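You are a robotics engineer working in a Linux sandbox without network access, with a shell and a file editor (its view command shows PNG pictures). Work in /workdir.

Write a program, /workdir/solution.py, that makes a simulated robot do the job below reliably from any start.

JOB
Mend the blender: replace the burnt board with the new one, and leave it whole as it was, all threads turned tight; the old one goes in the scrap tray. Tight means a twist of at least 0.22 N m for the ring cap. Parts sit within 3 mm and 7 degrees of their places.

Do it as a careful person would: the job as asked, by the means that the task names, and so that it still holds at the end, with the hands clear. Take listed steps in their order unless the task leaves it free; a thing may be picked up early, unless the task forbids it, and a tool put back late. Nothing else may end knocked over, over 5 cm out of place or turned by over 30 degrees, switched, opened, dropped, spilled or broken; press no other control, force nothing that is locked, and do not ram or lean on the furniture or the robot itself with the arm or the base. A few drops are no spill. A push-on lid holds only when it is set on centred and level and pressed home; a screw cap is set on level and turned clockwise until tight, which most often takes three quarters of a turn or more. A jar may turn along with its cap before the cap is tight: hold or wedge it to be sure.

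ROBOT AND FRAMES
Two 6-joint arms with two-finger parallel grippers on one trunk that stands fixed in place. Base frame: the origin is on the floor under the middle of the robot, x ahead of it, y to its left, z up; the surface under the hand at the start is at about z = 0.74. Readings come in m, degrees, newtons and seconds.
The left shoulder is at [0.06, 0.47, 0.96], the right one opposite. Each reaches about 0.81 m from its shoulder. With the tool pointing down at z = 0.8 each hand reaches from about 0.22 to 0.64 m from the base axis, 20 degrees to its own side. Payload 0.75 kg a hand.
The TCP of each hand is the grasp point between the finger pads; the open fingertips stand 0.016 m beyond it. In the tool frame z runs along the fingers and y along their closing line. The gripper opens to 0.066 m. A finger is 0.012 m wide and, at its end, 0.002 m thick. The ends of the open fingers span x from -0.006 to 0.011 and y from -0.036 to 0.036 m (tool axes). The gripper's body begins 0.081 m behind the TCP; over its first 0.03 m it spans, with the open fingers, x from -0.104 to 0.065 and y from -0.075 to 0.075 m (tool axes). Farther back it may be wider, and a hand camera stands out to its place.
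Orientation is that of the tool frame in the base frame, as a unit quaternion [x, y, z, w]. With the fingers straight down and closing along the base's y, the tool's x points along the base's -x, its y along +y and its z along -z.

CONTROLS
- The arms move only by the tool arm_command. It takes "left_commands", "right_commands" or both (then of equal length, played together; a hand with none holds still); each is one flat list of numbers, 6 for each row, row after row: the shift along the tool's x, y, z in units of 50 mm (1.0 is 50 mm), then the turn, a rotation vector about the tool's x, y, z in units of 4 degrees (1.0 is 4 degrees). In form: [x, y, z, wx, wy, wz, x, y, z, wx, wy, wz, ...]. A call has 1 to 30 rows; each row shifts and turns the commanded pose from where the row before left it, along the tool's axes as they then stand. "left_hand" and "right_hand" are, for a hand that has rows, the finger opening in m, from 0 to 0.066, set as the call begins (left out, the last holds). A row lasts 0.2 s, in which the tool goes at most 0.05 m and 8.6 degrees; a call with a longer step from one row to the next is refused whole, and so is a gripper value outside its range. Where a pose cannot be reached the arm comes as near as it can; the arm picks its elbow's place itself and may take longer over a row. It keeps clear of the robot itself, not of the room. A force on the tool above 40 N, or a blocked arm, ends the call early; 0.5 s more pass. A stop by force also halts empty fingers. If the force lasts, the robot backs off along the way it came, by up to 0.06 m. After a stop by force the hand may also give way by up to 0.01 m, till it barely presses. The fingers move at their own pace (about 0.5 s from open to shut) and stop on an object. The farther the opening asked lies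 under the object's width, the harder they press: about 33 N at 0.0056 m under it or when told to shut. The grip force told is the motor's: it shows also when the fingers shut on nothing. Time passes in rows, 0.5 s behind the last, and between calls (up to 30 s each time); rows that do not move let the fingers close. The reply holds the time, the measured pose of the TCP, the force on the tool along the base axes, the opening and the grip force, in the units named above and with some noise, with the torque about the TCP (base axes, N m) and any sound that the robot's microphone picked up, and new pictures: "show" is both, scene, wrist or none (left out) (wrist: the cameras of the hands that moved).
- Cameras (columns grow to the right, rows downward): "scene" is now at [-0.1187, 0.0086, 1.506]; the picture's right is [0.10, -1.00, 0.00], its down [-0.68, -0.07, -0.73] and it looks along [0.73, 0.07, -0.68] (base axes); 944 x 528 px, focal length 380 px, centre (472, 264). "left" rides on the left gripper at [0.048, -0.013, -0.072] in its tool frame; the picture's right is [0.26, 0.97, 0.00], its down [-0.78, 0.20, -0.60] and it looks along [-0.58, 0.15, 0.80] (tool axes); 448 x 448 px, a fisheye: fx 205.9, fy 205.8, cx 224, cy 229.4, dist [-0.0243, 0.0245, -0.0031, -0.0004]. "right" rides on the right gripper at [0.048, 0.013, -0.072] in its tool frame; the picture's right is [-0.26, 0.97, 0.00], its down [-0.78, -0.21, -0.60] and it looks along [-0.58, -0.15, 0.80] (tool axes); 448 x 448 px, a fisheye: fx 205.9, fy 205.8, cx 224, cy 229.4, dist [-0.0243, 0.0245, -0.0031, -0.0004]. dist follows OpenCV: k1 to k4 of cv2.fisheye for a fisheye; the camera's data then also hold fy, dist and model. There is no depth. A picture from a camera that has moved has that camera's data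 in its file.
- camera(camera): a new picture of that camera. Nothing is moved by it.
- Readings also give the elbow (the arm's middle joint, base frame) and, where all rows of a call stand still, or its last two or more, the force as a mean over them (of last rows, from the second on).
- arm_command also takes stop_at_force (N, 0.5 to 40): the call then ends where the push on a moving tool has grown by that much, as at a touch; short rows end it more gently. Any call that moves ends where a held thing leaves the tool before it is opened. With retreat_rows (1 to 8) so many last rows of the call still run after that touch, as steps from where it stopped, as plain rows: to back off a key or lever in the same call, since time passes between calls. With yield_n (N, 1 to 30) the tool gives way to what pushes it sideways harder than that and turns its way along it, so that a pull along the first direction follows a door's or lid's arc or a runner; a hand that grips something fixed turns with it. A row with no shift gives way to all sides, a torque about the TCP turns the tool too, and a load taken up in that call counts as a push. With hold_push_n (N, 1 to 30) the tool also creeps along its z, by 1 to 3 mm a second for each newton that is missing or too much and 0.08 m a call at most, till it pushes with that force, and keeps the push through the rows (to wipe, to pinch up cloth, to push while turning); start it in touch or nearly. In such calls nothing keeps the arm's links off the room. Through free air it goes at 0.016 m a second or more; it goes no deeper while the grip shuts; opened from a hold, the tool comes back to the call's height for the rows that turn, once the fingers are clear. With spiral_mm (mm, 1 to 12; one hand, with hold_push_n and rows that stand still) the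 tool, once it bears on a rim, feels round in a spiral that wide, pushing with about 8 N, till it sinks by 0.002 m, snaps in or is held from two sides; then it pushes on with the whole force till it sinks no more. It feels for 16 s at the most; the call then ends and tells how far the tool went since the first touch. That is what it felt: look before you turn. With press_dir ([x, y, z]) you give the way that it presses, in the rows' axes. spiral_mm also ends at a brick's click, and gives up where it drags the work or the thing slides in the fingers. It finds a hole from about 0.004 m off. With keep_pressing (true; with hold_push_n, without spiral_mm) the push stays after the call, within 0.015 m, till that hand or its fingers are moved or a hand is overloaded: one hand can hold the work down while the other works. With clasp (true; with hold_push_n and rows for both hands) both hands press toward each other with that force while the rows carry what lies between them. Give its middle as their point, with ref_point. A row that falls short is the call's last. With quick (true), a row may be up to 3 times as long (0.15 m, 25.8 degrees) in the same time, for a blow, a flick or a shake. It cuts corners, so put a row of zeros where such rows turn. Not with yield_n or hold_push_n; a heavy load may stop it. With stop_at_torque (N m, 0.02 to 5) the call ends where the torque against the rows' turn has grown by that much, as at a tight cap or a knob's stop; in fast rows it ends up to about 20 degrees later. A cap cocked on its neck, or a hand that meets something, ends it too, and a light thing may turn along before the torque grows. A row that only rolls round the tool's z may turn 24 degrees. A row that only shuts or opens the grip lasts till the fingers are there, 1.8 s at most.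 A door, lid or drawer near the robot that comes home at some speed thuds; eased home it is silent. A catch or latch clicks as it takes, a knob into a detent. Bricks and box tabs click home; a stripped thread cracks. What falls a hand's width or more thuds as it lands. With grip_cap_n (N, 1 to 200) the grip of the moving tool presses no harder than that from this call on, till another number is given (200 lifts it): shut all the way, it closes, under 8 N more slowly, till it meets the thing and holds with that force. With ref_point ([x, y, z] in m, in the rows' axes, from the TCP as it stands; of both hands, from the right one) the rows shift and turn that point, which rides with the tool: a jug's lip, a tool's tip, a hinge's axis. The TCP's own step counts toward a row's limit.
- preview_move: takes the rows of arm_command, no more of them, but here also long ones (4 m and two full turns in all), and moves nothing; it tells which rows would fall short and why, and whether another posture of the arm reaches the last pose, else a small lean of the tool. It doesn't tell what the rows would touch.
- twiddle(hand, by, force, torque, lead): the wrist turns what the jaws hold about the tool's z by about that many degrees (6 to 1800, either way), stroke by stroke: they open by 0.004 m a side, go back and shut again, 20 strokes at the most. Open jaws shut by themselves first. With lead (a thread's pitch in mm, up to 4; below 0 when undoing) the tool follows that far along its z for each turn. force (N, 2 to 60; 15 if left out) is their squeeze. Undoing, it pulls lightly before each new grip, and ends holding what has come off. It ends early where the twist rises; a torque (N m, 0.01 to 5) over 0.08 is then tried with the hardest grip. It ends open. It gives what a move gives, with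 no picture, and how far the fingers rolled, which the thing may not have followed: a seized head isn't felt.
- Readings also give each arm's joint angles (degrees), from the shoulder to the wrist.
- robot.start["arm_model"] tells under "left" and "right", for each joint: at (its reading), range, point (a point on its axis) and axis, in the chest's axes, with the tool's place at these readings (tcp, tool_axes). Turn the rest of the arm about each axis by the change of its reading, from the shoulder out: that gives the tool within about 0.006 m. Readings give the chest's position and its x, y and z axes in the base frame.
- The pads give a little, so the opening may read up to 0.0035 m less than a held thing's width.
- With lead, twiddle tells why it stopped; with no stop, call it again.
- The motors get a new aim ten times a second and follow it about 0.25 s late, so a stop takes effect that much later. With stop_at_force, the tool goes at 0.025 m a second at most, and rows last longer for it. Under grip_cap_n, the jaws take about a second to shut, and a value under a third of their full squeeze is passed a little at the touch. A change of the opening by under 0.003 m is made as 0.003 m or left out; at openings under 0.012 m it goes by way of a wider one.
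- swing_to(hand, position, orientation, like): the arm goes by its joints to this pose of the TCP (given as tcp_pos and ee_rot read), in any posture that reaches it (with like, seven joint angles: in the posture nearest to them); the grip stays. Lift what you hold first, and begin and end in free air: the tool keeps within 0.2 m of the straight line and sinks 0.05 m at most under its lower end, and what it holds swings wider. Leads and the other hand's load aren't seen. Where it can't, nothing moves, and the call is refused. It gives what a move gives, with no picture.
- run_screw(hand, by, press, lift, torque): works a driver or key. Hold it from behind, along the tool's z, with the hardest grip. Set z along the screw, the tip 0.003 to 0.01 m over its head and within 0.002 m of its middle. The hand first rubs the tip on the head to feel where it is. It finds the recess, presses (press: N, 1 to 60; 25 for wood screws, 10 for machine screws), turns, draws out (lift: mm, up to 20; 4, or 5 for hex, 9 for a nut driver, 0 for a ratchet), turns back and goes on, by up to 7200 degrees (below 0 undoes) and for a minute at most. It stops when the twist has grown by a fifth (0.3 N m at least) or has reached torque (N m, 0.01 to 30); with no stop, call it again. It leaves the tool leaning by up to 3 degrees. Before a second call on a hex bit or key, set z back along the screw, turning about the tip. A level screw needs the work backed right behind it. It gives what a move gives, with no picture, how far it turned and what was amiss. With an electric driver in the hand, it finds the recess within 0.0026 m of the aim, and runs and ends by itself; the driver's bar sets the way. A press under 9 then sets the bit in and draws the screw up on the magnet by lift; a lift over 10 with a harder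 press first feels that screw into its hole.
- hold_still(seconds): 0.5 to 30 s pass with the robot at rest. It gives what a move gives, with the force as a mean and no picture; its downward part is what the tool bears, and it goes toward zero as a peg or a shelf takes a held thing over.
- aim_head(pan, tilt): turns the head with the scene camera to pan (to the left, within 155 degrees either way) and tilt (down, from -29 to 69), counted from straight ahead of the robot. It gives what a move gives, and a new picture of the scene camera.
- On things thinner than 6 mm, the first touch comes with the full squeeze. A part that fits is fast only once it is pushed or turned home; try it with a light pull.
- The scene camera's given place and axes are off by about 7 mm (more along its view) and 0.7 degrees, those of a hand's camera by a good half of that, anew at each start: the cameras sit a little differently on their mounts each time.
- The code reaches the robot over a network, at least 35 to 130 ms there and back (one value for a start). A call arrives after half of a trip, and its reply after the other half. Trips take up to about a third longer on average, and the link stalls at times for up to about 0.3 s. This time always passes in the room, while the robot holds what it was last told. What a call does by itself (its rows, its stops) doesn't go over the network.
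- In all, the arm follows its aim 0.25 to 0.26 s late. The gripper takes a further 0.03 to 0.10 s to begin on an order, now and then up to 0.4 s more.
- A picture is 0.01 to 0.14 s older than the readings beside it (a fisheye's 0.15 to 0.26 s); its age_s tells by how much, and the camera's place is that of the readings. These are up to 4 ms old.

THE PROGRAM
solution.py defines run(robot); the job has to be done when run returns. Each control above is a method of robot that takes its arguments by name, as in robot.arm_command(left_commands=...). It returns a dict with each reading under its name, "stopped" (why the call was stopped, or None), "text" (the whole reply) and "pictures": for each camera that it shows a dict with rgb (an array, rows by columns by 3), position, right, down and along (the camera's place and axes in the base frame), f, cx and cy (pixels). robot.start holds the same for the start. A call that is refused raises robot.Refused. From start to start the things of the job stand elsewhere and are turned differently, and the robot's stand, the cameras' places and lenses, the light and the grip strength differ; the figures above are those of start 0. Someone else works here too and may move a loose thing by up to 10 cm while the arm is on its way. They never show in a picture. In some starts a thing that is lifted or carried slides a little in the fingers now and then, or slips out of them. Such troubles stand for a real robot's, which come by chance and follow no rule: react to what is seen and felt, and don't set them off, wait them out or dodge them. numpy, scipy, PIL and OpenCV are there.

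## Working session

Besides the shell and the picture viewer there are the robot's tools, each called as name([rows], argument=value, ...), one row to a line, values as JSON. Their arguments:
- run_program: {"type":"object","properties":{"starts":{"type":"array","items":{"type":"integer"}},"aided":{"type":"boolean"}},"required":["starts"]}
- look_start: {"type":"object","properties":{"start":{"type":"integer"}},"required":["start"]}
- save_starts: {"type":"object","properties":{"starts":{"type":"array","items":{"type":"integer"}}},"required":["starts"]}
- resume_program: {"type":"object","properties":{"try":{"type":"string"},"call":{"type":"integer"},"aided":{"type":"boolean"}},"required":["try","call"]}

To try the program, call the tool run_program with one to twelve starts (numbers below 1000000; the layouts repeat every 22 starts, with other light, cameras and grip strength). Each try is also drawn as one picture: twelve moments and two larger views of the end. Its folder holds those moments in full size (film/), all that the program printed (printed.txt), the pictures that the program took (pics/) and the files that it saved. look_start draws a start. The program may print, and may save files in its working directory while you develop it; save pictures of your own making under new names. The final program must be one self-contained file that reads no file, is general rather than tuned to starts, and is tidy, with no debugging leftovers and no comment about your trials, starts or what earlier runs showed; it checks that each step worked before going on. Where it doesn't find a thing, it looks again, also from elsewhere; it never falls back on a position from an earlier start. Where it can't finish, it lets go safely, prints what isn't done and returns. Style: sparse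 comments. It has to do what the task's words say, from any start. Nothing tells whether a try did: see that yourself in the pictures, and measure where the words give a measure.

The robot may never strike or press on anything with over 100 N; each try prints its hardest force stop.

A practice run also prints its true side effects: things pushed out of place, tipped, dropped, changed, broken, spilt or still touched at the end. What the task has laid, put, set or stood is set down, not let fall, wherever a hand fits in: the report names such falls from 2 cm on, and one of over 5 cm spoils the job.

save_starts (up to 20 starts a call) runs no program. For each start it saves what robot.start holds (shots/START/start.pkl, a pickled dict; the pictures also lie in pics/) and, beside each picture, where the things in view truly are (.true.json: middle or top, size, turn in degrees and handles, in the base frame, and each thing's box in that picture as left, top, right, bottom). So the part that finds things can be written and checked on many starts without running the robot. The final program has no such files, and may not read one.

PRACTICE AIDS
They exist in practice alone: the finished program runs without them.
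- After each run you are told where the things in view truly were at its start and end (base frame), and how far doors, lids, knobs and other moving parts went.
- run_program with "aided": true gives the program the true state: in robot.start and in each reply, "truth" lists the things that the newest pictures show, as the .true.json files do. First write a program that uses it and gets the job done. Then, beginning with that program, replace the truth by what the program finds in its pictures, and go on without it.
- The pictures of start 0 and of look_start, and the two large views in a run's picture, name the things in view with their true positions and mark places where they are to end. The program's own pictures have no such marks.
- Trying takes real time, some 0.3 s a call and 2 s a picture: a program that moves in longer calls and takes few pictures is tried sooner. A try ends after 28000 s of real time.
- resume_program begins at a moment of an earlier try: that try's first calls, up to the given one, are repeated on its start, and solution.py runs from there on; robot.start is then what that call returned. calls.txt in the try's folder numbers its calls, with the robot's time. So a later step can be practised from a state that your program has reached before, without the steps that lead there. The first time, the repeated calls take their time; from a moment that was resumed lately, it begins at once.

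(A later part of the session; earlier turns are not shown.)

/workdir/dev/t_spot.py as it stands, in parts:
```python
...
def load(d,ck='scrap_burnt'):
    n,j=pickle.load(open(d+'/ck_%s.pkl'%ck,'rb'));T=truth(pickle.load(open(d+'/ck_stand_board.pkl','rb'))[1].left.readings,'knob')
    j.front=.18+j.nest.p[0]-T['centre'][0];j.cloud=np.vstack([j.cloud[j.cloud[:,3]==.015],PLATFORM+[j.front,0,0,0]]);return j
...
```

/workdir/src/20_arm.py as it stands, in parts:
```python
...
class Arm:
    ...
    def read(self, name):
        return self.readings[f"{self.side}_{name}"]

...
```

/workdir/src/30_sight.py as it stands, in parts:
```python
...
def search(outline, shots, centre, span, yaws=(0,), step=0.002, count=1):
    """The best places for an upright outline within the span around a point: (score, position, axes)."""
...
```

run_program(starts=[301,302,303,304,305,306,307,308,309,310,311,312])

```text
start 301: the program ran to its end; ended at 1919 s after 978 calls; force stops 0; side effects: none; picture: runs/087_start301/film.png
truly, at the start (base frame, m): new board middle [0.301, 0.239, 0.744], turned -10.0 degrees; handle shell middle [0.42, 0.12, 0.903], turned -90.0 degrees; ring cap middle [0.42, 0.12, 0.947], turned -90.0 degrees; top knob middle [0.42, 0.12, 0.96], turned -90.0 degrees; scrap tray top [0.46, -0.18, 0.744], turned -90.0 degrees; blender body middle [0.42, 0.12, 0.854], turned -90.0 degrees; scrap tray middle [0.46, -0.18, 0.757], turned -90.0 degrees
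truly, at the end (base frame, m): handle shell middle [0.42, 0.12, 0.903], turned -88.0 degrees; ring cap middle [0.42, 0.12, 0.947], turned 72.0 degrees; top knob middle [0.42, 0.12, 0.96], turned -90.0 degrees; burnt board middle [0.464, -0.179, 0.749], turned 128.0 degrees; scrap tray top [0.462, -0.182, 0.744], turned -90.0 degrees; board block middle [0.481, 0.32, 0.748], turned -91.0 degrees

start 302: the program ran to its end; ended at 1912 s after 972 calls; force stops 0; side effects: none; picture: runs/087_start302/film.png
truly, at the start (base frame, m): new board middle [0.612, 0.379, 0.744], turned -126.0 degrees; handle shell middle [0.42, 0.17, 0.903], turned -90.0 degrees; ring cap middle [0.42, 0.17, 0.947], turned -90.0 degrees; top knob middle [0.42, 0.17, 0.96], turned -90.0 degrees; scrap tray top [0.46, -0.13, 0.744], turned -90.0 degrees; blender body middle [0.42, 0.17, 0.854], turned -90.0 degrees; board block middle [0.48, 0.37, 0.748], turned -90.0 degrees
truly, at the end (base frame, m): handle shell middle [0.42, 0.17, 0.903], turned -89.0 degrees; ring cap middle [0.42, 0.17, 0.947], turned 41.0 degrees; top knob middle [0.42, 0.17, 0.96], turned -90.0 degrees; burnt board middle [0.462, -0.128, 0.749], turned 131.0 degrees; scrap tray top [0.46, -0.13, 0.744], turned -90.0 degrees; board block middle [0.481, 0.37, 0.748], turned -91.0 degrees

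start 303: the program ran to its end; ended at 1986 s after 1019 calls; force stops 0; side effects: none; picture: runs/087_start303/film.png
truly, at the start (base frame, m): new board middle [0.364, -0.015, 0.744], turned 169.0 degrees; handle shell middle [0.37, 0.12, 0.903], turned -90.0 degrees; ring cap middle [0.37, 0.12, 0.947], turned -90.0 degrees; top knob middle [0.37, 0.12, 0.96], turned -90.0 degrees; scrap tray top [0.41, -0.18, 0.744], turned -90.0 degrees; blender body middle [0.37, 0.12, 0.854], turned -90.0 degrees; scrap tray middle [0.41, -0.18, 0.757], turned -90.0 degrees; board block middle [0.43, 0.32, 0.748], turned -90.0 degrees
truly, at the end (base frame, m): handle shell middle [0.37, 0.12, 0.903], turned -89.0 degrees; ring cap middle [0.37, 0.12, 0.947], turned 70.0 degrees; top knob middle [0.37, 0.12, 0.96], turned -90.0 degrees; burnt board middle [0.413, -0.178, 0.749], turned 130.0 degrees; scrap tray top [0.41, -0.18, 0.744], turned -90.0 degrees; board block middle [0.429, 0.32, 0.748], turned -91.0 degrees

start 304: the program ran to its end; ended at 1938 s after 999 calls; force stops 0; side effects: none; picture: runs/087_start304/film.png
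truly, at the start (base frame, m): new board middle [0.576, 0.235, 0.744], turned -101.0 degrees; handle shell middle [0.47, 0.12, 0.903], turned -90.0 degrees; ring cap middle [0.47, 0.12, 0.947], turned -90.0 degrees; top knob middle [0.47, 0.12, 0.96], turned -90.0 degrees; scrap tray top [0.51, -0.18, 0.744], turned -90.0 degrees; blender body middle [0.47, 0.12, 0.854], turned -90.0 degrees; scrap tray middle [0.51, -0.18, 0.757], turned -90.0 degrees; board block middle [0.53, 0.32, 0.748], turned -90.0 degrees
truly, at the end (base frame, m): handle shell middle [0.47, 0.12, 0.903], turned -89.0 degrees; ring cap middle [0.47, 0.12, 0.947], turned 44.0 degrees; top knob middle [0.47, 0.12, 0.96], turned -90.0 degrees; burnt board middle [0.513, -0.181, 0.749], turned 124.0 degrees; scrap tray top [0.511, -0.181, 0.744], turned -90.0 degrees; board block middle [0.53, 0.32, 0.748], turned -91.0 degrees

start 305: the program ran to its end; ended at 1891 s after 976 calls; force stops 0; side effects: none; picture: runs/087_start305/film.png
truly, at the start (base frame, m): new board middle [0.471, 0.189, 0.744], turned 127.0 degrees; handle shell middle [0.47, 0.07, 0.903], turned -90.0 degrees; ring cap middle [0.47, 0.07, 0.947], turned -90.0 degrees; top knob middle [0.47, 0.07, 0.96], turned -90.0 degrees; scrap tray top [0.51, -0.23, 0.744], turned -90.0 degrees; blender body middle [0.47, 0.07, 0.854], turned -90.0 degrees; scrap tray middle [0.51, -0.23, 0.757], turned -90.0 degrees
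truly, at the end (base frame, m): handle shell middle [0.47, 0.07, 0.903], turned -95.0 degrees; ring cap middle [0.47, 0.07, 0.947], turned 41.0 degrees; top knob middle [0.47, 0.07, 0.96], turned -91.0 degrees; burnt board middle [0.513, -0.228, 0.749], turned 119.0 degrees; scrap tray top [0.51, -0.23, 0.744], turned -90.0 degrees

start 306: the program ran to its end; ended at 1926 s after 1007 calls; force stops 0; side effects: none; picture: runs/087_start306/film.png
truly, at the start (base frame, m): new board middle [0.279, 0.111, 0.744], turned 96.0 degrees; handle shell middle [0.37, 0.02, 0.903], turned -90.0 degrees; ring cap middle [0.37, 0.02, 0.947], turned -90.0 degrees; top knob middle [0.37, 0.02, 0.96], turned -90.0 degrees; scrap tray top [0.41, -0.28, 0.744], turned -90.0 degrees; blender body middle [0.37, 0.02, 0.854], turned -90.0 degrees; board block middle [0.43, 0.22, 0.748], turned -90.0 degrees; scrap tray middle [0.41, -0.28, 0.757], turned -90.0 degrees
truly, at the end (base frame, m): handle shell middle [0.37, 0.02, 0.903], turned -93.0 degrees; ring cap middle [0.37, 0.02, 0.947], turned 81.0 degrees; top knob middle [0.37, 0.02, 0.96], turned -91.0 degrees; burnt board middle [0.413, -0.278, 0.749], turned 118.0 degrees; scrap tray top [0.41, -0.279, 0.744], turned -90.0 degrees; scrap tray middle [0.41, -0.279, 0.757], turned -90.0 degrees

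start 307: the program ran to its end; ended at 1936 s after 1009 calls; force stops 0; side effects: none; picture: runs/087_start307/film.png
truly, at the start (base frame, m): new board middle [0.382, 0.251, 0.744], turned 35.0 degrees; handle shell middle [0.47, 0.07, 0.903], turned -90.0 degrees; ring cap middle [0.47, 0.07, 0.947], turned -90.0 degrees; top knob middle [0.47, 0.07, 0.96], turned -90.0 degrees; scrap tray top [0.51, -0.23, 0.744], turned -90.0 degrees; blender body middle [0.47, 0.07, 0.854], turned -90.0 degrees; board block middle [0.423, 0.279, 0.748], turned -71.0 degrees; scrap tray middle [0.51, -0.23, 0.757], turned -90.0 degrees
truly, at the end (base frame, m): handle shell middle [0.471, 0.07, 0.903], turned -96.0 degrees; ring cap middle [0.47, 0.07, 0.947], turned 55.0 degrees; top knob middle [0.47, 0.07, 0.96], turned -92.0 degrees; burnt board middle [0.514, -0.23, 0.749], turned 119.0 degrees; scrap tray top [0.512, -0.232, 0.744], turned -90.0 degrees; board block middle [0.423, 0.278, 0.748], turned -73.0 degrees

start 308: the program ran to its end; ended at 2066 s after 1024 calls; force stops 0; side effects: none; picture: runs/087_start308/film.png
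truly, at the start (base frame, m): new board middle [0.519, -0.025, 0.744], turned 36.0 degrees; handle shell middle [0.42, 0.07, 0.903], turned -90.0 degrees; ring cap middle [0.42, 0.07, 0.947], turned -90.0 degrees; top knob middle [0.42, 0.07, 0.96], turned -90.0 degrees; scrap tray top [0.46, -0.23, 0.744], turned -90.0 degrees; blender body middle [0.42, 0.07, 0.854], turned -90.0 degrees; scrap tray middle [0.46, -0.23, 0.757], turned -90.0 degrees
truly, at the end (base frame, m): handle shell middle [0.42, 0.069, 0.903], turned -92.0 degrees; ring cap middle [0.42, 0.07, 0.947], turned 46.0 degrees; top knob middle [0.42, 0.07, 0.96], turned -88.0 degrees; burnt board middle [0.462, -0.229, 0.749], turned 120.0 degrees; scrap tray top [0.46, -0.23, 0.744], turned -90.0 degrees

start 309: the program ran to its end; ended at 1971 s after 1016 calls; force stops 0; side effects: none; picture: runs/087_start309/film.png
truly, at the start (base frame, m): new board middle [0.456, -0.014, 0.744], turned -156.0 degrees; handle shell middle [0.47, 0.12, 0.903], turned -90.0 degrees; ring cap middle [0.47, 0.12, 0.947], turned -90.0 degrees; top knob middle [0.47, 0.12, 0.96], turned -90.0 degrees; scrap tray top [0.51, -0.18, 0.744], turned -90.0 degrees; blender body middle [0.47, 0.12, 0.854], turned -90.0 degrees; scrap tray middle [0.51, -0.18, 0.757], turned -90.0 degrees; board block middle [0.53, 0.32, 0.748], turned -90.0 degrees
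truly, at the end (base frame, m): handle shell middle [0.47, 0.12, 0.903], turned -89.0 degrees; ring cap middle [0.47, 0.12, 0.947], turned 52.0 degrees; top knob middle [0.47, 0.12, 0.96], turned -93.0 degrees; burnt board middle [0.51, -0.18, 0.749], turned 123.0 degrees; scrap tray top [0.51, -0.18, 0.744], turned -90.0 degrees; board block middle [0.529, 0.32, 0.748], turned -90.0 degrees

start 310: the program ran to its end; ended at 1991 s after 1014 calls; force stops 0; side effects: none; picture: runs/087_start310/film.png
truly, at the start (base frame, m): new board middle [0.625, 0.343, 0.744], turned 22.0 degrees; handle shell middle [0.47, 0.17, 0.903], turned -90.0 degrees; ring cap middle [0.47, 0.17, 0.947], turned -90.0 degrees; top knob middle [0.47, 0.17, 0.96], turned -90.0 degrees; scrap tray top [0.51, -0.13, 0.744], turned -90.0 degrees; blender body middle [0.47, 0.17, 0.854], turned -90.0 degrees; board block middle [0.53, 0.37, 0.748], turned -90.0 degrees; scrap tray middle [0.51, -0.13, 0.757], turned -90.0 degrees
truly, at the end (base frame, m): handle shell middle [0.47, 0.17, 0.903], turned -90.0 degrees; ring cap middle [0.47, 0.17, 0.947], turned 73.0 degrees; top knob middle [0.47, 0.17, 0.96], turned -90.0 degrees; burnt board middle [0.512, -0.132, 0.749], turned 175.0 degrees; scrap tray top [0.511, -0.13, 0.744], turned -90.0 degrees; board block middle [0.528, 0.37, 0.748], turned -91.0 degrees

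start 311: the program ran to its end; ended at 2003 s after 1014 calls; force stops 0; side effects: none; picture: runs/087_start311/film.png
truly, at the start (base frame, m): new board middle [0.637, 0.375, 0.744], turned 8.0 degrees; handle shell middle [0.52, 0.17, 0.903], turned -90.0 degrees; ring cap middle [0.52, 0.17, 0.947], turned -90.0 degrees; top knob middle [0.52, 0.17, 0.96], turned -90.0 degrees; scrap tray top [0.56, -0.13, 0.744], turned -90.0 degrees; blender body middle [0.52, 0.17, 0.854], turned -90.0 degrees; board block middle [0.58, 0.37, 0.748], turned -90.0 degrees; scrap tray middle [0.56, -0.13, 0.757], turned -90.0 degrees
truly, at the end (base frame, m): handle shell middle [0.52, 0.17, 0.903], turned -90.0 degrees; ring cap middle [0.52, 0.17, 0.947], turned 67.0 degrees; top knob middle [0.52, 0.17, 0.96], turned -92.0 degrees; burnt board middle [0.56, -0.129, 0.749], turned -116.0 degrees; scrap tray top [0.56, -0.131, 0.744], turned -90.0 degrees; board block middle [0.579, 0.37, 0.748], turned -92.0 degrees

start 312: the program ran to its end; ended at 1938 s after 997 calls; force stops 0; side effects: none; picture: runs/087_start312/film.png
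truly, at the start (base frame, m): new board middle [0.637, 0.351, 0.75], turned -114.0 degrees; handle shell middle [0.52, 0.17, 0.903], turned -90.0 degrees; ring cap middle [0.52, 0.17, 0.947], turned -90.0 degrees; top knob middle [0.52, 0.17, 0.96], turned -90.0 degrees; scrap tray top [0.56, -0.13, 0.744], turned -90.0 degrees; blender body middle [0.52, 0.17, 0.854], turned -90.0 degrees
truly, at the end (base frame, m): handle shell middle [0.52, 0.169, 0.903], turned -94.0 degrees; ring cap middle [0.52, 0.17, 0.947], turned 68.0 degrees; top knob middle [0.52, 0.17, 0.96], turned -92.0 degrees; burnt board middle [0.563, -0.128, 0.749], turned -116.0 degrees; scrap tray top [0.56, -0.13, 0.744], turned -90.0 degrees
```

```bash
cd /workdir; cat runs/087_*/printed.txt | head; ls runs/087_start307 runs/087_start307/film runs/087_start307/pics | head -60; python - <<'EOF'
import glob,pickle
for d in sorted(glob.glob('runs/08[01]_*')):
    fs=sorted(glob.glob(d+'/p[0-9]*.pkl'));out={}
    for f in fs[-8:]:
        for t in pickle.load(open(f,'rb'))['truth'] or []:
            if 'centre' in t and t['name'] in('blender body','handle shell','ring cap','top knob','new board'): out[t['name']]=(t['yaw'],t['tilt'],t['centre'][2])
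    print(d[5:],out)
EOF
```

```text
runs/087_start307:
calls.txt
film
film.png
pics
printed.txt
solution.py

runs/087_start307/film:
00_0s.png
01_67s.png
02_118s.png
03_197s.png
04_301s.png
05_469s.png
06_650s.png
07_946s.png
08_1104s.png
09_1366s.png
10_1598s.png
11_1936s.png

runs/087_start307/pics:
000_left.json
000_left.png
000_right.json
000_right.png
000_scene.json
000_scene.png
008_left.json
008_left.png
014_left.json
014_left.png
020_left.json
020_left.png
025_left.json
025_left.png
031_left.json
031_left.png
036_left.json
036_left.png
041_left.json
041_left.png
047_left.json
047_left.png
052_left.json
052_left.png
057_left.json
057_left.png
062_left.json
062_left.png
068_left.json
068_left.png
076_right.json
076_right.png
082_right.json
082_right.png
087_right.json
087_right.png
092_right.json
080_start154 {'new board': (-91.0, 2, 0.899), 'handle shell': (-88.0, 0, 0.903), 'ring cap': (54.0, 0, 0.947), 'top knob': (-90.0, 0, 0.96), 'blender body': (-91.0, 0, 0.854)}
080_start155 {'new board': (-90.0, 2, 0.899), 'handle shell': (-88.0, 0, 0.903), 'ring cap': (48.0, 0, 0.947), 'top knob': (-90.0, 0, 0.96), 'blender body': (-90.0, 0, 0.854)}
080_start157 {'new board': (-90.0, 2, 0.899), 'handle shell': (-91.0, 0, 0.903), 'ring cap': (56.0, 0, 0.947), 'top knob': (-91.0, 0, 0.96), 'blender body': (-90.0, 0, 0.854)}
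080_start158 {'new board': (-91.0, 2, 0.899), 'handle shell': (-93.0, 0, 0.903), 'ring cap': (61.0, 0, 0.947), 'top knob': (-90.0, 0, 0.96), 'blender body': (-91.0, 0, 0.854)}
080_start159 {'new board': (-90.0, 2, 0.899), 'handle shell': (-88.0, 0, 0.903), 'ring cap': (50.0, 0, 0.947), 'top knob': (-90.0, 0, 0.96), 'blender body': (-90.0, 0, 0.854)}
080_start160 {'new board': (-91.0, 2, 0.899), 'handle shell': (-88.0, 0, 0.903), 'ring cap': (21.0, 0, 0.947), 'top knob': (-90.0, 0, 0.96), 'blender body': (-91.0, 0, 0.854)}
080_start161 {'new board': (-91.0, 2, 0.899), 'handle shell': (-90.0, 0, 0.903), 'ring cap': (70.0, 0, 0.947), 'top knob': (-90.0, 0, 0.96), 'blender body': (-91.0, 0, 0.854)}
080_start163 {'new board': (-91.0, 2, 0.899), 'handle shell': (-96.0, 0, 0.903), 'ring cap': (72.0, 0, 0.947), 'top knob': (-90.0, 0, 0.96), 'blender body': (-91.0, 0, 0.854)}
080_start166 {'new board': (-90.0, 2, 0.899), 'handle shell': (-91.0, 0, 0.903), 'ring cap': (34.0, 0, 0.947), 'top knob': (-90.0, 0, 0.96), 'blender body': (-90.0, 0, 0.854)}
080_start167 {'new board': (-91.0, 2, 0.899), 'handle shell': (-89.0, 0, 0.903), 'ring cap': (56.0, 0, 0.947), 'top knob': (-99.0, 0, 0.96), 'blender body': (-91.0, 0, 0.854)}
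080_start169 {'new board': (-91.0, 2, 0.899), 'handle shell': (-89.0, 0, 0.903), 'ring cap': (-134.0, 0, 0.947), 'top knob': (-91.0, 0, 0.96), 'blender body': (-91.0, 0, 0.854)}
080_start171 {'new board': (-91.0, 2, 0.899), 'handle shell': (-88.0, 0, 0.903), 'ring cap': (71.0, 0, 0.947), 'top knob': (-87.0, 0, 0.96), 'blender body': (-91.0, 0, 0.854)}
081_start176 {'new board': (-91.0, 2, 0.899), 'handle shell': (-88.0, 0, 0.903), 'ring cap': (71.0, 0, 0.947), 'top knob': (-90.0, 0, 0.96), 'blender body': (-91.0, 0, 0.854)}
081_start177 {'new board': (-91.0, 2, 0.899), 'handle shell': (-96.0, 0, 0.903), 'ring cap': (15.0, 0, 0.947), 'top knob': (-91.0, 0, 0.96), 'blender body': (-91.0, 0, 0.854)}
081_start178 {'new board': (-91.0, 2, 0.899), 'handle shell': (-92.0, 0, 0.903), 'ring cap': (52.0, 0, 0.947), 'top knob': (-90.0, 0, 0.96), 'blender body': (-91.0, 0, 0.854)}
081_start179 {'new board': (-92.0, 2, 0.899), 'handle shell': (-96.0, 0, 0.903), 'ring cap': (67.0, 0, 0.947), 'top knob': (-89.0, 0, 0.96), 'blender body': (-92.0, 0, 0.854)}
081_start180 {'new board': (-91.0, 2, 0.899), 'handle shell': (-94.0, 0, 0.903), 'ring cap': (9.0, 0, 0.947), 'top knob': (-90.0, 0, 0.96), 'blender body': (-91.0, 0, 0.854)}
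081_start181 {'new board': (-91.0, 2, 0.899), 'handle shell': (-96.0, 0, 0.903), 'ring cap': (58.0, 0, 0.947), 'top knob': (-90.0, 0, 0.96), 'blender body': (-91.0, 0, 0.854)}
081_start183 {'new board': (-91.0, 2, 0.899), 'handle shell': (-88.0, 0, 0.903), 'ring cap': (64.0, 0, 0.947), 'top knob': (-93.0, 0, 0.96), 'blender body': (-91.0, 0, 0.854)}
081_start184 {'new board': (-91.0, 2, 0.899), 'handle shell': (-95.0, 0, 0.903), 'ring cap': (55.0, 0, 0.947), 'top knob': (-89.0, 0, 0.96), 'blender body': (-91.0, 0, 0.854)}
081_start186 {'new board': (-91.0, 2, 0.899), 'handle shell': (-94.0, 0, 0.903), 'ring cap': (50.0, 0, 0.947), 'top knob': (-90.0, 0, 0.96), 'blender body': (-91.0, 0, 0.854)}
081_start188 {'new board': (-91.0, 2, 0.899), 'handle shell': (-89.0, 0, 0.903), 'ring cap': (70.0, 0, 0.947), 'top knob': (-90.0, 0, 0.96), 'blender body': (-91.0, 0, 0.854)}
081_start192 {'new board': (-90.0, 2, 0.899), 'handle shell': (-89.0, 0, 0.903), 'ring cap': (69.0, 0, 0.947), 'top knob': (-90.0, 0, 0.96), 'blender body': (-90.0, 0, 0.854)}
081_start193 {'new board': (-91.0, 2, 0.899), 'handle shell': (-91.0, 0, 0.903), 'ring cap': (-6.0, 0, 0.947), 'top knob': (-90.0, 0, 0.96), 'blender body': (-91.0, 0, 0.854)}
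```

View /workdir/runs/087_start307/film.png

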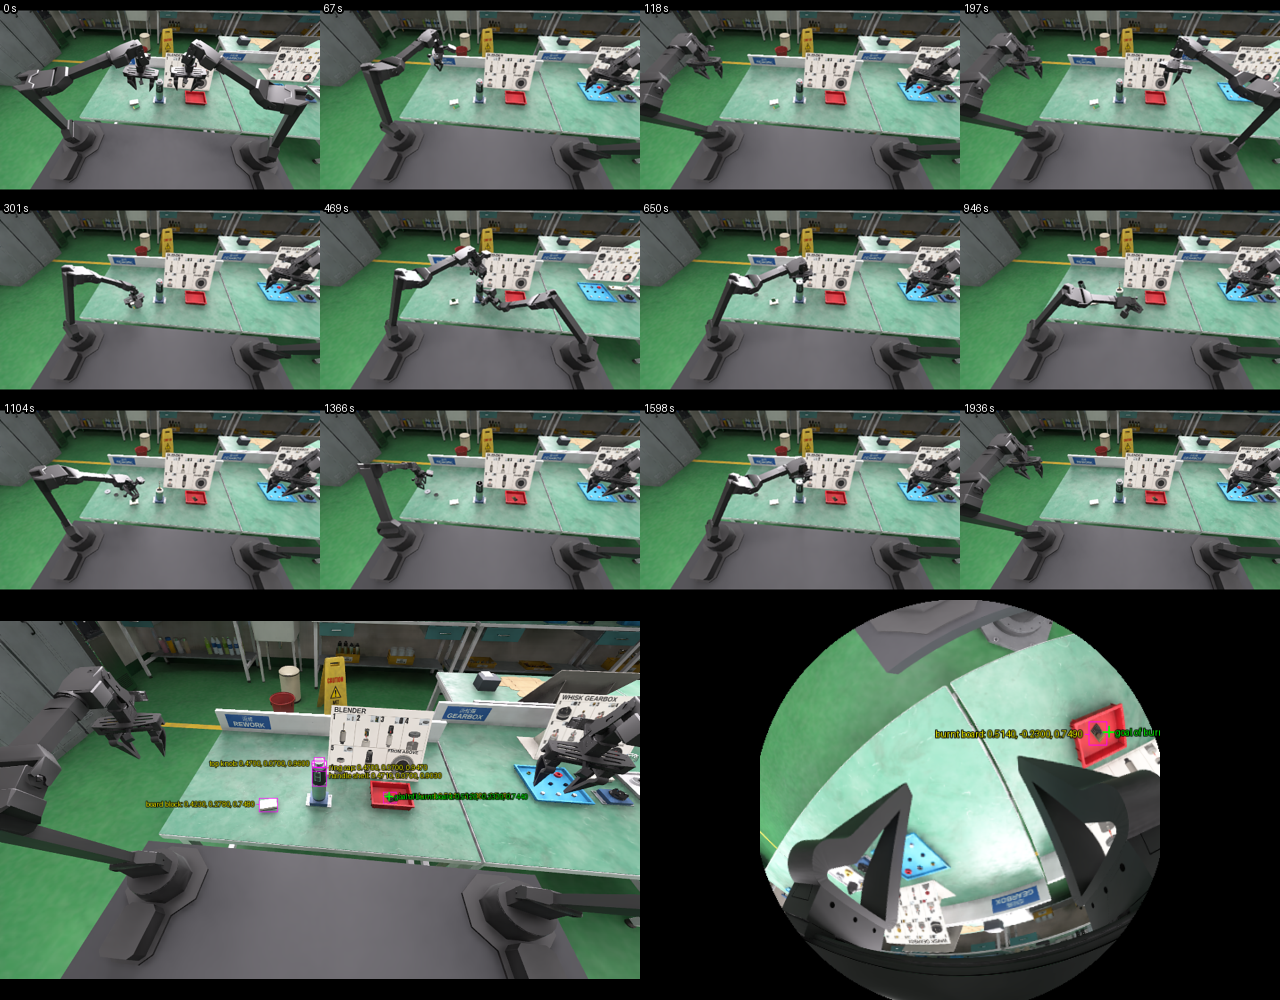

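```bash
cd /workdir && python - <<'EOF'
import glob,pickle,re
def rel(f):
    o={}
    for t in pickle.load(open(f,'rb'))['truth'] or []:
        if 'centre' in t: o[t['name']]=t['yaw']
    return (o['handle shell']-o['blender body'],o['blender body']) if 'handle shell' in o and 'blender body' in o else None
for d in sorted(glob.glob('runs/07[5-9]_*')+glob.glob('runs/08[0134]_*')):
    try: L=open(d+'/log.txt').read()
    except: continue
    if 'CHECKPOINT rest' not in L or 'CHECKPOINT fit_shell' not in L: continue
    a=L.index('CHECKPOINT fit_ring');b=L.index('CHECKPOINT fit_knob')
    def pic(n): return glob.glob(d+'/p%03d_*'%int(n))[0]
    before=re.findall(r'pic (\d+)',L[:a]);mid=re.findall(r'pic (\d+)',L[a:b]);allp=re.findall(r'pic (\d+)',L)
    print(d[5:],rel(pic(before[-1])),rel(pic(mid[-1])),rel(pic(allp[-1])))
EOF
```

```text
075_start111 (3.0, -90.0) (3.0, -91.0) (3.0, -91.0)
075_start113 (1.0, -90.0) (1.0, -91.0) (1.0, -91.0)
075_start117 (3.0, -90.0) (2.0, -91.0) (2.0, -91.0)
075_start121 (-2.0, -87.0) (-2.0, -91.0) (-2.0, -91.0)
075_start122 (3.0, -91.0) (2.0, -90.0) (2.0, -90.0)
075_start123 (1.0, -89.0) (1.0, -90.0) (1.0, -90.0)
075_start124 (2.0, -90.0) (1.0, -90.0) (2.0, -91.0)
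075_start126 (2.0, -90.0) (2.0, -91.0) (2.0, -91.0)
075_start127 (-1.0, -87.0) (-1.0, -91.0) (0.0, -91.0)
075_start128 (2.0, -90.0) (2.0, -91.0) (2.0, -91.0)
075_start45 (-2.0, -87.0) (-2.0, -91.0) (-2.0, -91.0)
077_start132 (2.0, -88.0) (2.0, -91.0) (2.0, -91.0)
077_start134 (2.0, -91.0) (2.0, -91.0) (2.0, -91.0)
077_start135 (-3.0, -87.0) (-5.0, -92.0) (-5.0, -92.0)
077_start136 (-3.0, -88.0) (-6.0, -91.0) (-6.0, -91.0)
077_start140 (-2.0, -88.0) (-3.0, -90.0) (-3.0, -90.0)
077_start141 (0.0, -87.0) (-1.0, -90.0) (-1.0, -90.0)
077_start142 (0.0, -90.0) (0.0, -90.0) (0.0, -90.0)
077_start143 (1.0, -90.0) (0.0, -91.0) (0.0, -91.0)
077_start146 (1.0, -90.0) (1.0, -91.0) (1.0, -91.0)
077_start151 (-1.0, -87.0) (-1.0, -90.0) (-1.0, -90.0)
080_start154 (4.0, -90.0) (3.0, -91.0) (3.0, -91.0)
080_start155 (3.0, -90.0) (2.0, -90.0) (2.0, -90.0)
080_start157 (-1.0, -87.0) (-1.0, -90.0) (-1.0, -90.0)
080_start158 (-2.0, -87.0) (-2.0, -91.0) (-2.0, -91.0)
080_start159 (2.0, -90.0) (3.0, -91.0) (2.0, -90.0)
080_start160 (3.0, -91.0) (3.0, -91.0) (3.0, -91.0)
080_start161 (1.0, -89.0) (1.0, -91.0) (1.0, -91.0)
080_start163 (0.0, -87.0) (-5.0, -91.0) (-5.0, -91.0)
080_start166 (0.0, -90.0) (-1.0, -90.0) (-1.0, -90.0)
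080_start167 (2.0, -90.0) (2.0, -91.0) (2.0, -91.0)
080_start169 (1.0, -90.0) (2.0, -91.0) (2.0, -91.0)
080_start171 (2.0, -90.0) (4.0, -91.0) (3.0, -91.0)
081_start176 (3.0, -90.0) (3.0, -91.0) (3.0, -91.0)
081_start177 (3.0, -91.0) (-5.0, -91.0) (-5.0, -91.0)
081_start178 (-1.0, -90.0) (-1.0, -91.0) (-1.0, -91.0)
081_start179 (0.0, -89.0) (-4.0, -92.0) (-4.0, -92.0)
081_start180 (-2.0, -87.0) (-3.0, -91.0) (-3.0, -91.0)
081_start181 (-1.0, -87.0) (-5.0, -91.0) (-5.0, -91.0)
081_start183 (3.0, -90.0) (3.0, -91.0) (3.0, -91.0)
081_start184 (-2.0, -87.0) (-4.0, -91.0) (-4.0, -91.0)
081_start186 (-2.0, -90.0) (-3.0, -91.0) (-3.0, -91.0)
081_start188 (3.0, -92.0) (2.0, -91.0) (2.0, -91.0)
081_start192 (2.0, -91.0) (2.0, -90.0) (1.0, -90.0)
081_start193 (0.0, -87.0) (0.0, -91.0) (0.0, -91.0)
083_start220 (2.0, -90.0) (-5.0, -91.0) (-5.0, -90.0)
083_start221 (2.0, -91.0) (3.0, -91.0) (3.0, -91.0)
083_start223 (-2.0, -87.0) (-2.0, -91.0) (-2.0, -91.0)
083_start227 (2.0, -90.0) (1.0, -90.0) (2.0, -90.0)
083_start229 (0.0, -88.0) (-4.0, -90.0) (-4.0, -90.0)
083_start232 (3.0, -92.0) (3.0, -90.0) (3.0, -90.0)
083_start237 (1.0, -89.0) (1.0, -91.0) (2.0, -91.0)
083_start240 (0.0, -87.0) (0.0, -90.0) (0.0, -90.0)
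083_start241 (-1.0, -87.0) (-4.0, -91.0) (-4.0, -91.0)
084_start243 (0.0, -88.0) (-3.0, -91.0) (-3.0, -91.0)
084_start244 (3.0, -90.0) (2.0, -90.0) (3.0, -91.0)
084_start245 (3.0, -91.0) (-4.0, -91.0) (-4.0, -91.0)
084_start247 (1.0, -90.0) (1.0, -91.0) (1.0, -91.0)
084_start248 (1.0, -89.0) (1.0, -91.0) (1.0, -91.0)
084_start254 (2.0, -90.0) (2.0, -90.0) (1.0, -90.0)
084_start255 (2.0, -90.0) (3.0, -91.0) (3.0, -91.0)
084_start258 (1.0, -89.0) (0.0, -91.0) (0.0, -91.0)
```

```bash
cd /workdir && awk '/CHECKPOINT fit_ring/{f=1} /CHECKPOINT fit_knob/{f=0} f' runs/081_start177/log.txt | grep "wind ->" | tail -22 | cut -c1-150; python - <<'EOF'
import glob,re,numpy as np
for d in sorted(glob.glob('/workdir/runs/08[0134]_*')):
    try: L=open(d+'/log.txt').read()
    except: continue
    if 'CHECKPOINT rest' not in L or 'CHECKPOINT fit_shell' not in L: continue
    a=L.index('CHECKPOINT fit_ring');b=L.index('CHECKPOINT fit_knob')
    W=[l for l in L[a:b].splitlines() if 'wind ->' in l]
    tot=0;T=[]
    for l in W:
        m=re.search(r'(-?\d+) (-?\d+) off',l)
        n=re.findall(r'-?\d+',l[:l.index(' off')])
        s,e=int(m.group(1)[-3:]) if 0 else None,int(m.group(2))
        T.append(float(re.search(r'T6 (-?[\d.]+)',l).group(1)))
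    print(d.split('/')[-1],len(W),'maxT %.2f %.2f'%(min(T),max(T)),end=' | ')
EOF
```

```text
wind -> yaw 79.0 tilt 0 yaw -98.0 tilt32 28 off (-0.2 0.1 -2.2) F [7.0, -6.6, -3.0] Tz 0.14 T6 -0.13 lag6 0.3 w 0.0493
wind -> yaw 75.0 tilt 0 yaw -98.0 tilt28 24 off (-0.4 -0.0 -2.3) F [9.5, -9.5, -0.7] Tz 0.08 T6 -0.08 lag6 0.4 w 0.0493
wind -> yaw 71.0 tilt 0yaw -98.0 tilt 24 20 off (-0.7 -0.1 -2.4) F [5.3, -5.0, -2.6] Tz 0.04 T6 -0.04 lag6 0.6 w 0.0493
wind -> yaw 68.0 tilt 0 yaw -98.0 tilt20 16 off (-0.9 0.5 -2.4) F [12.5, -12.0, 0.0] Tz 0.04 T6 -0.05 lag6 0.8 w 0.0493
wind -> yaw 63.0 tilt 0 yaw -98.0 tilt16 12 off (-0.9 0.4 -2.2) F [2.7, -3.0, -5.6] Tz 0.07 T6 -0.07 lag6 0.5 w 0.0493
wind -> yaw 60.0 tilt 0] yaw -98.0 til12 8 off (-0.5 0.0 -2.2) F [1.8, -2.8, -7.7] Tz 0.20 T6 -0.19 lag6 0.9 w 0.0493
wind -> ] yaw 55.0 tilt] yaw -98.0 til8 4 off (-1.7 0.9 -1.7) F [-2.0, 2.5, -7.5] Tz 0.09 T6 -0.09 lag6 0.6 w 0.0493
wind ->  yaw 51.0 tilt yaw -98.0 tilt 4 0 off (-0.4 -1.0 -1.4) F [9.3, -9.0, -0.5] Tz 0.10 T6 -0.09 lag6 0.7 w 0.0493
wind -> yaw 47.0 tilt 0 yaw -99.0 tilt0 -4 off (-1.0 -0.0 -1.3) F [-3.7, 3.3, -9.5] Tz 0.07 T6 -0.06 lag6 0.7 w 0.0493
wind ->  yaw 43.0 tilt  yaw -98.0 tilt-4 -8 off (-0.9 0.8 -0.6) F [4.1, -3.6, -3.4] Tz 0.06 T6 -0.06 lag6 0.6 w 0.0493
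wind -> yaw 39.0 tilt 0 yaw -99.0 tilt-8 -12 off (-0.5 0.2 -2.5) F [-7.1, 5.6, -0.2] Tz 0.03 T6 -0.03 lag6 0.7 w 0.0493
wind ->  yaw 35.0 tilt  yaw -99.0 tilt-12 -16 off (-0.5 0.5 -1.8) F [6.4, -5.8, -5.0] Tz 0.07 T6 -0.07 lag6 0.7 w 0.0493
wind ->  yaw 32.0 tilt  yaw -99.0 tilt-16 -20 off (-0.5 0.7 -1.9) F [8.6, -8.3, -2.0] Tz 0.18 T6 -0.18 lag6 1.1 w 0.0493
wind ->  yaw 28.0 tilt  yaw -99.0 tilt-20 -24 off (-0.1 0.7 -2.1) F [-13.6, 11.7, 0.5] Tz 0.29 T6 -0.28 lag6 1.2 w 0.0493
wind ->  yaw 24.0 tilt  yaw -99.0 tilt-24 -28 off (-0.3 0.9 -1.9) F [7.8, -7.5, -2.0] Tz 0.29 T6 -0.29 lag6 1.2 w 0.0493
wind ->  yaw 20.0 tilt  yaw -99.0 tilt-28 -32 off (-0.5 1.0 -1.8) F [-2.1, 1.4, -10.4] Tz 0.35 T6 -0.33 lag6 1.3 w 0.0493
wind ->  yaw 16.0 tilt  yaw -99.0 tilt-32 -36 off (-0.2 1.1 -2.0) F [-12.8, 9.9, -0.7] Tz 0.41 T6 -0.39 lag6 1.7 w 0.0493
wind -> ] yaw 12.0 tilt] yaw -99.0 til-36 -40 off (-0.0 1.2 -2.1) F [-11.6, 8.6, -0.8] Tz 0.47 T6 -0.44 lag6 1.8 w 0.0493
wind -> yaw 13.0 tilt 0 yaw -98.0 tilt-40 60 off (-0.4 1.8 -0.7) F [-8.3, 7.7, -1.4] Tz 0.01 T6 -0.00 lag6 -0.3 w 0.0660
wind -> yaw 12.0 tilt 0yaw -99.0 tilt 60 56 off (-0.4 -0.3 1.7) F [14.4, -12.8, 1.6] Tz 0.17 T6 -0.17 lag6 0.9 w 0.0500
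wind -> yaw 12.0 tilt 0 yaw -99.0 tilt56 52 off (-0.9 -0.2 1.6) F [13.3, -13.6, 4.0] Tz 0.55 T6 -0.53 lag6 2.2 w 0.0493
wind ->  yaw 15.0 tilt yaw -96.0 tilt 55 57 off (-1.3 -1.1 1.7) F [-12.3, 9.7, 0.1] Tz -0.02 T6 -0.00 lag6 -0.5 w 0.0493
080_start154 111 maxT -0.53 0.07 | 080_start155 111 maxT -0.48 0.06 | 080_start157 111 maxT -0.44 0.07 | 080_start158 110 maxT -0.62 0.04 | 080_start159 111 maxT -0.59 0.06 | 080_start160 119 maxT -0.56 0.08 | 080_start161 108 maxT -0.55 0.04 | 080_start163 106 maxT -0.95 0.04 | 080_start166 116 maxT -0.45 0.07 | 080_start167 109 maxT -0.49 0.08 | 080_start169 111 maxT -0.49 0.06 | 080_start171 107 maxT -0.52 0.06 | 081_start176 107 maxT -0.50 0.04 | 081_start177 113 maxT -0.53 0.05 | 081_start178 111 maxT -0.52 0.12 | 081_start179 111 maxT -0.74 0.02 | 081_start180 124 maxT -0.55 0.06 | 081_start181 109 maxT -0.63 0.05 | 081_start183 106 maxT -0.50 0.06 | 081_start184 111 maxT -0.50 0.05 | 081_start186 113 maxT -0.49 0.06 | 081_start188 107 maxT -0.57 0.07 | 081_start192 106 maxT -0.45 0.05 | 081_start193 126 maxT -0.51 0.05 | 083_start220 111 maxT -0.66 0.06 | 083_start221 111 maxT -0.53 0.05 | 083_start223 111 maxT -0.52 0.07 | 083_start227 106 maxT -0.51 0.05 | 083_start229 108 maxT -0.55 0.04 | 083_start232 106 maxT -0.48 0.06 | 083_start237 111 maxT -0.51 0.11 | 083_start240 111 maxT -0.48 0.05 | 083_start241 105 maxT -0.65 0.09 | 084_start243 496 maxT -0.54 0.10 | 084_start244 113 maxT -0.49 0.07 | 084_start245 108 maxT -0.95 0.08 | 084_start247 107 maxT -0.53 0.05 | 084_start248 110 maxT -0.58 0.04 | 084_start254 113 maxT -0.45 0.09 | 084_start255 107 maxT -0.53 0.10 | 084_start258 123 maxT -0.55 0.06 | 
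```

run_program(starts=[313,314,315,316,317,318,319,320,321,322,323,324])

```text
start 313: the program ran to its end; ended at 2075 s after 1059 calls; force stops 0; side effects: none; picture: runs/088_start313/film.png
truly, at the start (base frame, m): new board middle [0.654, 0.311, 0.744], turned 85.0 degrees; handle shell middle [0.47, 0.12, 0.903], turned -90.0 degrees; ring cap middle [0.47, 0.12, 0.947], turned -90.0 degrees; top knob middle [0.47, 0.12, 0.96], turned -90.0 degrees; scrap tray top [0.51, -0.18, 0.744], turned -90.0 degrees; blender body middle [0.47, 0.12, 0.854], turned -90.0 degrees; scrap tray middle [0.51, -0.18, 0.757], turned -90.0 degrees
truly, at the end (base frame, m): handle shell middle [0.47, 0.12, 0.903], turned -97.0 degrees; ring cap middle [0.47, 0.12, 0.947], turned 41.0 degrees; top knob middle [0.47, 0.12, 0.96], turned -90.0 degrees; burnt board middle [0.513, -0.18, 0.749], turned 126.0 degrees; scrap tray top [0.51, -0.18, 0.744], turned -90.0 degrees; board block middle [0.529, 0.321, 0.748], turned -92.0 degrees

start 314: the program ran to its end; ended at 2049 s after 1040 calls; force stops 0; side effects: none; picture: runs/088_start314/film.png
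truly, at the start (base frame, m): new board middle [0.481, 0.225, 0.744], turned 4.0 degrees; handle shell middle [0.42, 0.12, 0.903], turned -90.0 degrees; ring cap middle [0.42, 0.12, 0.947], turned -90.0 degrees; top knob middle [0.42, 0.12, 0.96], turned -90.0 degrees; scrap tray top [0.46, -0.18, 0.744], turned -90.0 degrees; blender body middle [0.42, 0.12, 0.854], turned -90.0 degrees; scrap tray middle [0.46, -0.18, 0.757], turned -90.0 degrees
truly, at the end (base frame, m): handle shell middle [0.42, 0.12, 0.903], turned -89.0 degrees; ring cap middle [0.42, 0.12, 0.947], turned 71.0 degrees; top knob middle [0.42, 0.12, 0.96], turned -90.0 degrees; burnt board middle [0.463, -0.178, 0.749], turned 126.0 degrees; scrap tray top [0.46, -0.18, 0.744], turned -90.0 degrees; board block middle [0.48, 0.321, 0.748], turned -92.0 degrees
scrap_burnt: the burnt board is not where it was

start 315: the program ran to its end; ended at 1983 s after 1012 calls; force stops 0; side effects: none; picture: runs/088_start315/film.png
truly, at the start (base frame, m): new board middle [0.534, 0.157, 0.744], turned -180.0 degrees; handle shell middle [0.42, 0.12, 0.903], turned -90.0 degrees; ring cap middle [0.42, 0.12, 0.947], turned -90.0 degrees; top knob middle [0.42, 0.12, 0.96], turned -90.0 degrees; scrap tray top [0.46, -0.18, 0.744], turned -90.0 degrees; blender body middle [0.42, 0.12, 0.854], turned -90.0 degrees; scrap tray middle [0.46, -0.18, 0.757], turned -90.0 degrees; board block middle [0.48, 0.32, 0.748], turned -90.0 degrees
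truly, at the end (base frame, m): handle shell middle [0.42, 0.12, 0.903], turned -88.0 degrees; ring cap middle [0.42, 0.12, 0.947], turned 10.0 degrees; top knob middle [0.42, 0.12, 0.96], turned -91.0 degrees; burnt board middle [0.463, -0.18, 0.749], turned 128.0 degrees; scrap tray top [0.46, -0.18, 0.744], turned -90.0 degrees; board block middle [0.479, 0.32, 0.748], turned -92.0 degrees
fit_shell: the shell is not where it was

start 316: the program ran to its end; ended at 1905 s after 995 calls; force stops 0; side effects: none; picture: runs/088_start316/film.png
truly, at the start (base frame, m): new board middle [0.441, 0.385, 0.744], turned 62.0 degrees; handle shell middle [0.52, 0.17, 0.903], turned -90.0 degrees; ring cap middle [0.52, 0.17, 0.947], turned -90.0 degrees; top knob middle [0.52, 0.17, 0.96], turned -90.0 degrees; scrap tray top [0.56, -0.13, 0.744], turned -90.0 degrees; blender body middle [0.52, 0.17, 0.854], turned -90.0 degrees; board block middle [0.58, 0.37, 0.748], turned -90.0 degrees
truly, at the end (base frame, m): handle shell middle [0.52, 0.17, 0.903], turned -94.0 degrees; ring cap middle [0.52, 0.17, 0.947], turned 50.0 degrees; top knob middle [0.52, 0.17, 0.96], turned -91.0 degrees; burnt board middle [0.564, -0.132, 0.749], turned 171.0 degrees; scrap tray top [0.564, -0.13, 0.744], turned -90.0 degrees

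start 317: the program ran to its end; ended at 1943 s after 1009 calls; force stops 0; side effects: none; picture: runs/088_start317/film.png
truly, at the start (base frame, m): new board middle [0.51, 0.174, 0.744], turned -121.0 degrees; handle shell middle [0.47, 0.07, 0.903], turned -90.0 degrees; ring cap middle [0.47, 0.07, 0.947], turned -90.0 degrees; top knob middle [0.47, 0.07, 0.96], turned -90.0 degrees; scrap tray top [0.51, -0.23, 0.744], turned -90.0 degrees; blender body middle [0.47, 0.07, 0.854], turned -90.0 degrees; board block middle [0.53, 0.27, 0.748], turned -90.0 degrees; scrap tray middle [0.51, -0.23, 0.757], turned -90.0 degrees
truly, at the end (base frame, m): handle shell middle [0.47, 0.07, 0.903], turned -96.0 degrees; ring cap middle [0.47, 0.07, 0.947], turned 43.0 degrees; top knob middle [0.47, 0.07, 0.96], turned -90.0 degrees; burnt board middle [0.514, -0.231, 0.749], turned 120.0 degrees; scrap tray top [0.511, -0.231, 0.744], turned -90.0 degrees

start 318: the program ran to its end; ended at 2035 s after 1024 calls; force stops 0; side effects: none; picture: runs/088_start318/film.png
truly, at the start (base frame, m): new board middle [0.354, 0.262, 0.744], turned -95.0 degrees; handle shell middle [0.47, 0.17, 0.903], turned -90.0 degrees; ring cap middle [0.47, 0.17, 0.947], turned -90.0 degrees; top knob middle [0.47, 0.17, 0.96], turned -90.0 degrees; scrap tray top [0.51, -0.13, 0.744], turned -90.0 degrees; blender body middle [0.47, 0.17, 0.854], turned -90.0 degrees; scrap tray middle [0.51, -0.13, 0.757], turned -90.0 degrees; board block middle [0.53, 0.37, 0.748], turned -90.0 degrees
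truly, at the end (base frame, m): handle shell middle [0.47, 0.17, 0.903], turned -90.0 degrees; ring cap middle [0.47, 0.17, 0.947], turned 57.0 degrees; top knob middle [0.47, 0.17, 0.96], turned -91.0 degrees; burnt board middle [0.511, -0.13, 0.749], turned 174.0 degrees; scrap tray top [0.51, -0.13, 0.744], turned -90.0 degrees; board block middle [0.529, 0.37, 0.748], turned -92.0 degrees

start 319: the program ran to its end; ended at 2056 s after 1035 calls; force stops 0; side effects: none; picture: runs/088_start319/film.png
truly, at the start (base frame, m): new board middle [0.391, 0.204, 0.744], turned 148.0 degrees; handle shell middle [0.47, 0.17, 0.903], turned -90.0 degrees; ring cap middle [0.47, 0.17, 0.947], turned -90.0 degrees; top knob middle [0.47, 0.17, 0.96], turned -90.0 degrees; scrap tray top [0.51, -0.13, 0.744], turned -90.0 degrees; blender body middle [0.47, 0.17, 0.854], turned -90.0 degrees; board block middle [0.53, 0.37, 0.748], turned -90.0 degrees; scrap tray middle [0.51, -0.13, 0.757], turned -90.0 degrees
truly, at the end (base frame, m): handle shell middle [0.47, 0.169, 0.903], turned -95.0 degrees; ring cap middle [0.47, 0.17, 0.947], turned 27.0 degrees; top knob middle [0.47, 0.17, 0.96], turned -90.0 degrees; burnt board middle [0.514, -0.128, 0.749], turned 174.0 degrees; scrap tray top [0.511, -0.13, 0.744], turned -90.0 degrees; board block middle [0.529, 0.37, 0.748], turned -91.0 degrees
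stand_board: the new board is not where it was

start 320: the program ran to its end; ended at 1889 s after 963 calls; force stops 0; side effects: none; picture: runs/088_start320/film.png
truly, at the start (base frame, m): new board middle [0.395, 0.411, 0.744], turned 113.0 degrees; handle shell middle [0.42, 0.22, 0.903], turned -90.0 degrees; ring cap middle [0.42, 0.22, 0.947], turned -90.0 degrees; top knob middle [0.42, 0.22, 0.96], turned -90.0 degrees; scrap tray top [0.46, -0.08, 0.744], turned -90.0 degrees; blender body middle [0.42, 0.22, 0.854], turned -90.0 degrees
truly, at the end (base frame, m): handle shell middle [0.42, 0.22, 0.903], turned -90.0 degrees; ring cap middle [0.42, 0.22, 0.947], turned 74.0 degrees; top knob middle [0.42, 0.22, 0.96], turned -90.0 degrees; burnt board middle [0.463, -0.078, 0.749], turned 165.0 degrees; scrap tray top [0.46, -0.08, 0.744], turned -90.0 degrees; board block middle [0.479, 0.42, 0.748], turned -91.0 degrees; blender body middle [0.42, 0.22, 0.854], turned -90.0 degrees

start 321: the program ran to its end; ended at 2049 s after 1021 calls; force stops 0; side effects: none; picture: runs/088_start321/film.png
truly, at the start (base frame, m): new board middle [0.515, 0.181, 0.744], turned -76.0 degrees; handle shell middle [0.42, 0.12, 0.903], turned -90.0 degrees; ring cap middle [0.42, 0.12, 0.947], turned -90.0 degrees; top knob middle [0.42, 0.12, 0.96], turned -90.0 degrees; scrap tray top [0.46, -0.18, 0.744], turned -90.0 degrees; blender body middle [0.42, 0.12, 0.854], turned -90.0 degrees; scrap tray middle [0.46, -0.18, 0.757], turned -90.0 degrees
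truly, at the end (base frame, m): handle shell middle [0.42, 0.121, 0.903], turned -88.0 degrees; ring cap middle [0.42, 0.12, 0.947], turned 70.0 degrees; top knob middle [0.42, 0.12, 0.96], turned -90.0 degrees; burnt board middle [0.459, -0.179, 0.749], turned 126.0 degrees; scrap tray top [0.46, -0.179, 0.744], turned -90.0 degrees; board block middle [0.479, 0.32, 0.748], turned -91.0 degrees

start 322: the program ran to its end; ended at 2306 s after 1186 calls; force stops 0; side effects: none; picture: runs/088_start322/film.png
truly, at the start (base frame, m): new board middle [0.604, 0.15, 0.744], turned -30.0 degrees; handle shell middle [0.47, 0.12, 0.903], turned -90.0 degrees; ring cap middle [0.47, 0.12, 0.947], turned -90.0 degrees; top knob middle [0.47, 0.12, 0.96], turned -90.0 degrees; scrap tray top [0.51, -0.18, 0.744], turned -90.0 degrees; blender body middle [0.47, 0.12, 0.854], turned -90.0 degrees; scrap tray middle [0.51, -0.18, 0.757], turned -90.0 degrees; board block middle [0.53, 0.32, 0.748], turned -90.0 degrees
truly, at the end (base frame, m): handle shell middle [0.47, 0.12, 0.903], turned -96.0 degrees; ring cap middle [0.47, 0.12, 0.947], turned 138.0 degrees; top knob middle [0.47, 0.12, 0.96], turned -96.0 degrees; burnt board middle [0.516, -0.179, 0.749], turned 124.0 degrees; scrap tray top [0.511, -0.181, 0.744], turned -90.0 degrees; board block middle [0.529, 0.32, 0.748], turned -91.0 degrees
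fit_ring: the ring cap is not where it was

start 323: the program ran to its end; ended at 1903 s after 980 calls; force stops 0; side effects: none; picture: runs/088_start323/film.png
truly, at the start (base frame, m): new board middle [0.301, 0.239, 0.744], turned -10.0 degrees; handle shell middle [0.42, 0.12, 0.903], turned -90.0 degrees; ring cap middle [0.42, 0.12, 0.947], turned -90.0 degrees; top knob middle [0.42, 0.12, 0.96], turned -90.0 degrees; scrap tray top [0.46, -0.18, 0.744], turned -90.0 degrees; blender body middle [0.42, 0.12, 0.854], turned -90.0 degrees; scrap tray middle [0.46, -0.18, 0.757], turned -90.0 degrees; board block middle [0.48, 0.32, 0.748], turned -90.0 degrees
truly, at the end (base frame, m): handle shell middle [0.42, 0.12, 0.903], turned -92.0 degrees; ring cap middle [0.42, 0.12, 0.947], turned 54.0 degrees; top knob middle [0.42, 0.12, 0.96], turned -92.0 degrees; burnt board middle [0.462, -0.178, 0.749], turned 126.0 degrees; scrap tray top [0.46, -0.18, 0.744], turned -90.0 degrees; board block middle [0.481, 0.319, 0.748], turned -91.0 degrees

start 324: the program ran to its end; ended at 1901 s after 968 calls; force stops 0; side effects: none; picture: runs/088_start324/film.png
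truly, at the start (base frame, m): new board middle [0.612, 0.379, 0.744], turned -126.0 degrees; handle shell middle [0.42, 0.17, 0.903], turned -90.0 degrees; ring cap middle [0.42, 0.17, 0.947], turned -90.0 degrees; top knob middle [0.42, 0.17, 0.96], turned -90.0 degrees; scrap tray top [0.46, -0.13, 0.744], turned -90.0 degrees; blender body middle [0.42, 0.17, 0.854], turned -90.0 degrees
truly, at the end (base frame, m): handle shell middle [0.42, 0.17, 0.903], turned -90.0 degrees; ring cap middle [0.42, 0.17, 0.947], turned 53.0 degrees; top knob middle [0.42, 0.17, 0.96], turned -92.0 degrees; burnt board middle [0.462, -0.128, 0.749], turned 131.0 degrees; scrap tray top [0.46, -0.13, 0.744], turned -90.0 degrees; board block middle [0.479, 0.37, 0.748], turned -91.0 degrees
```

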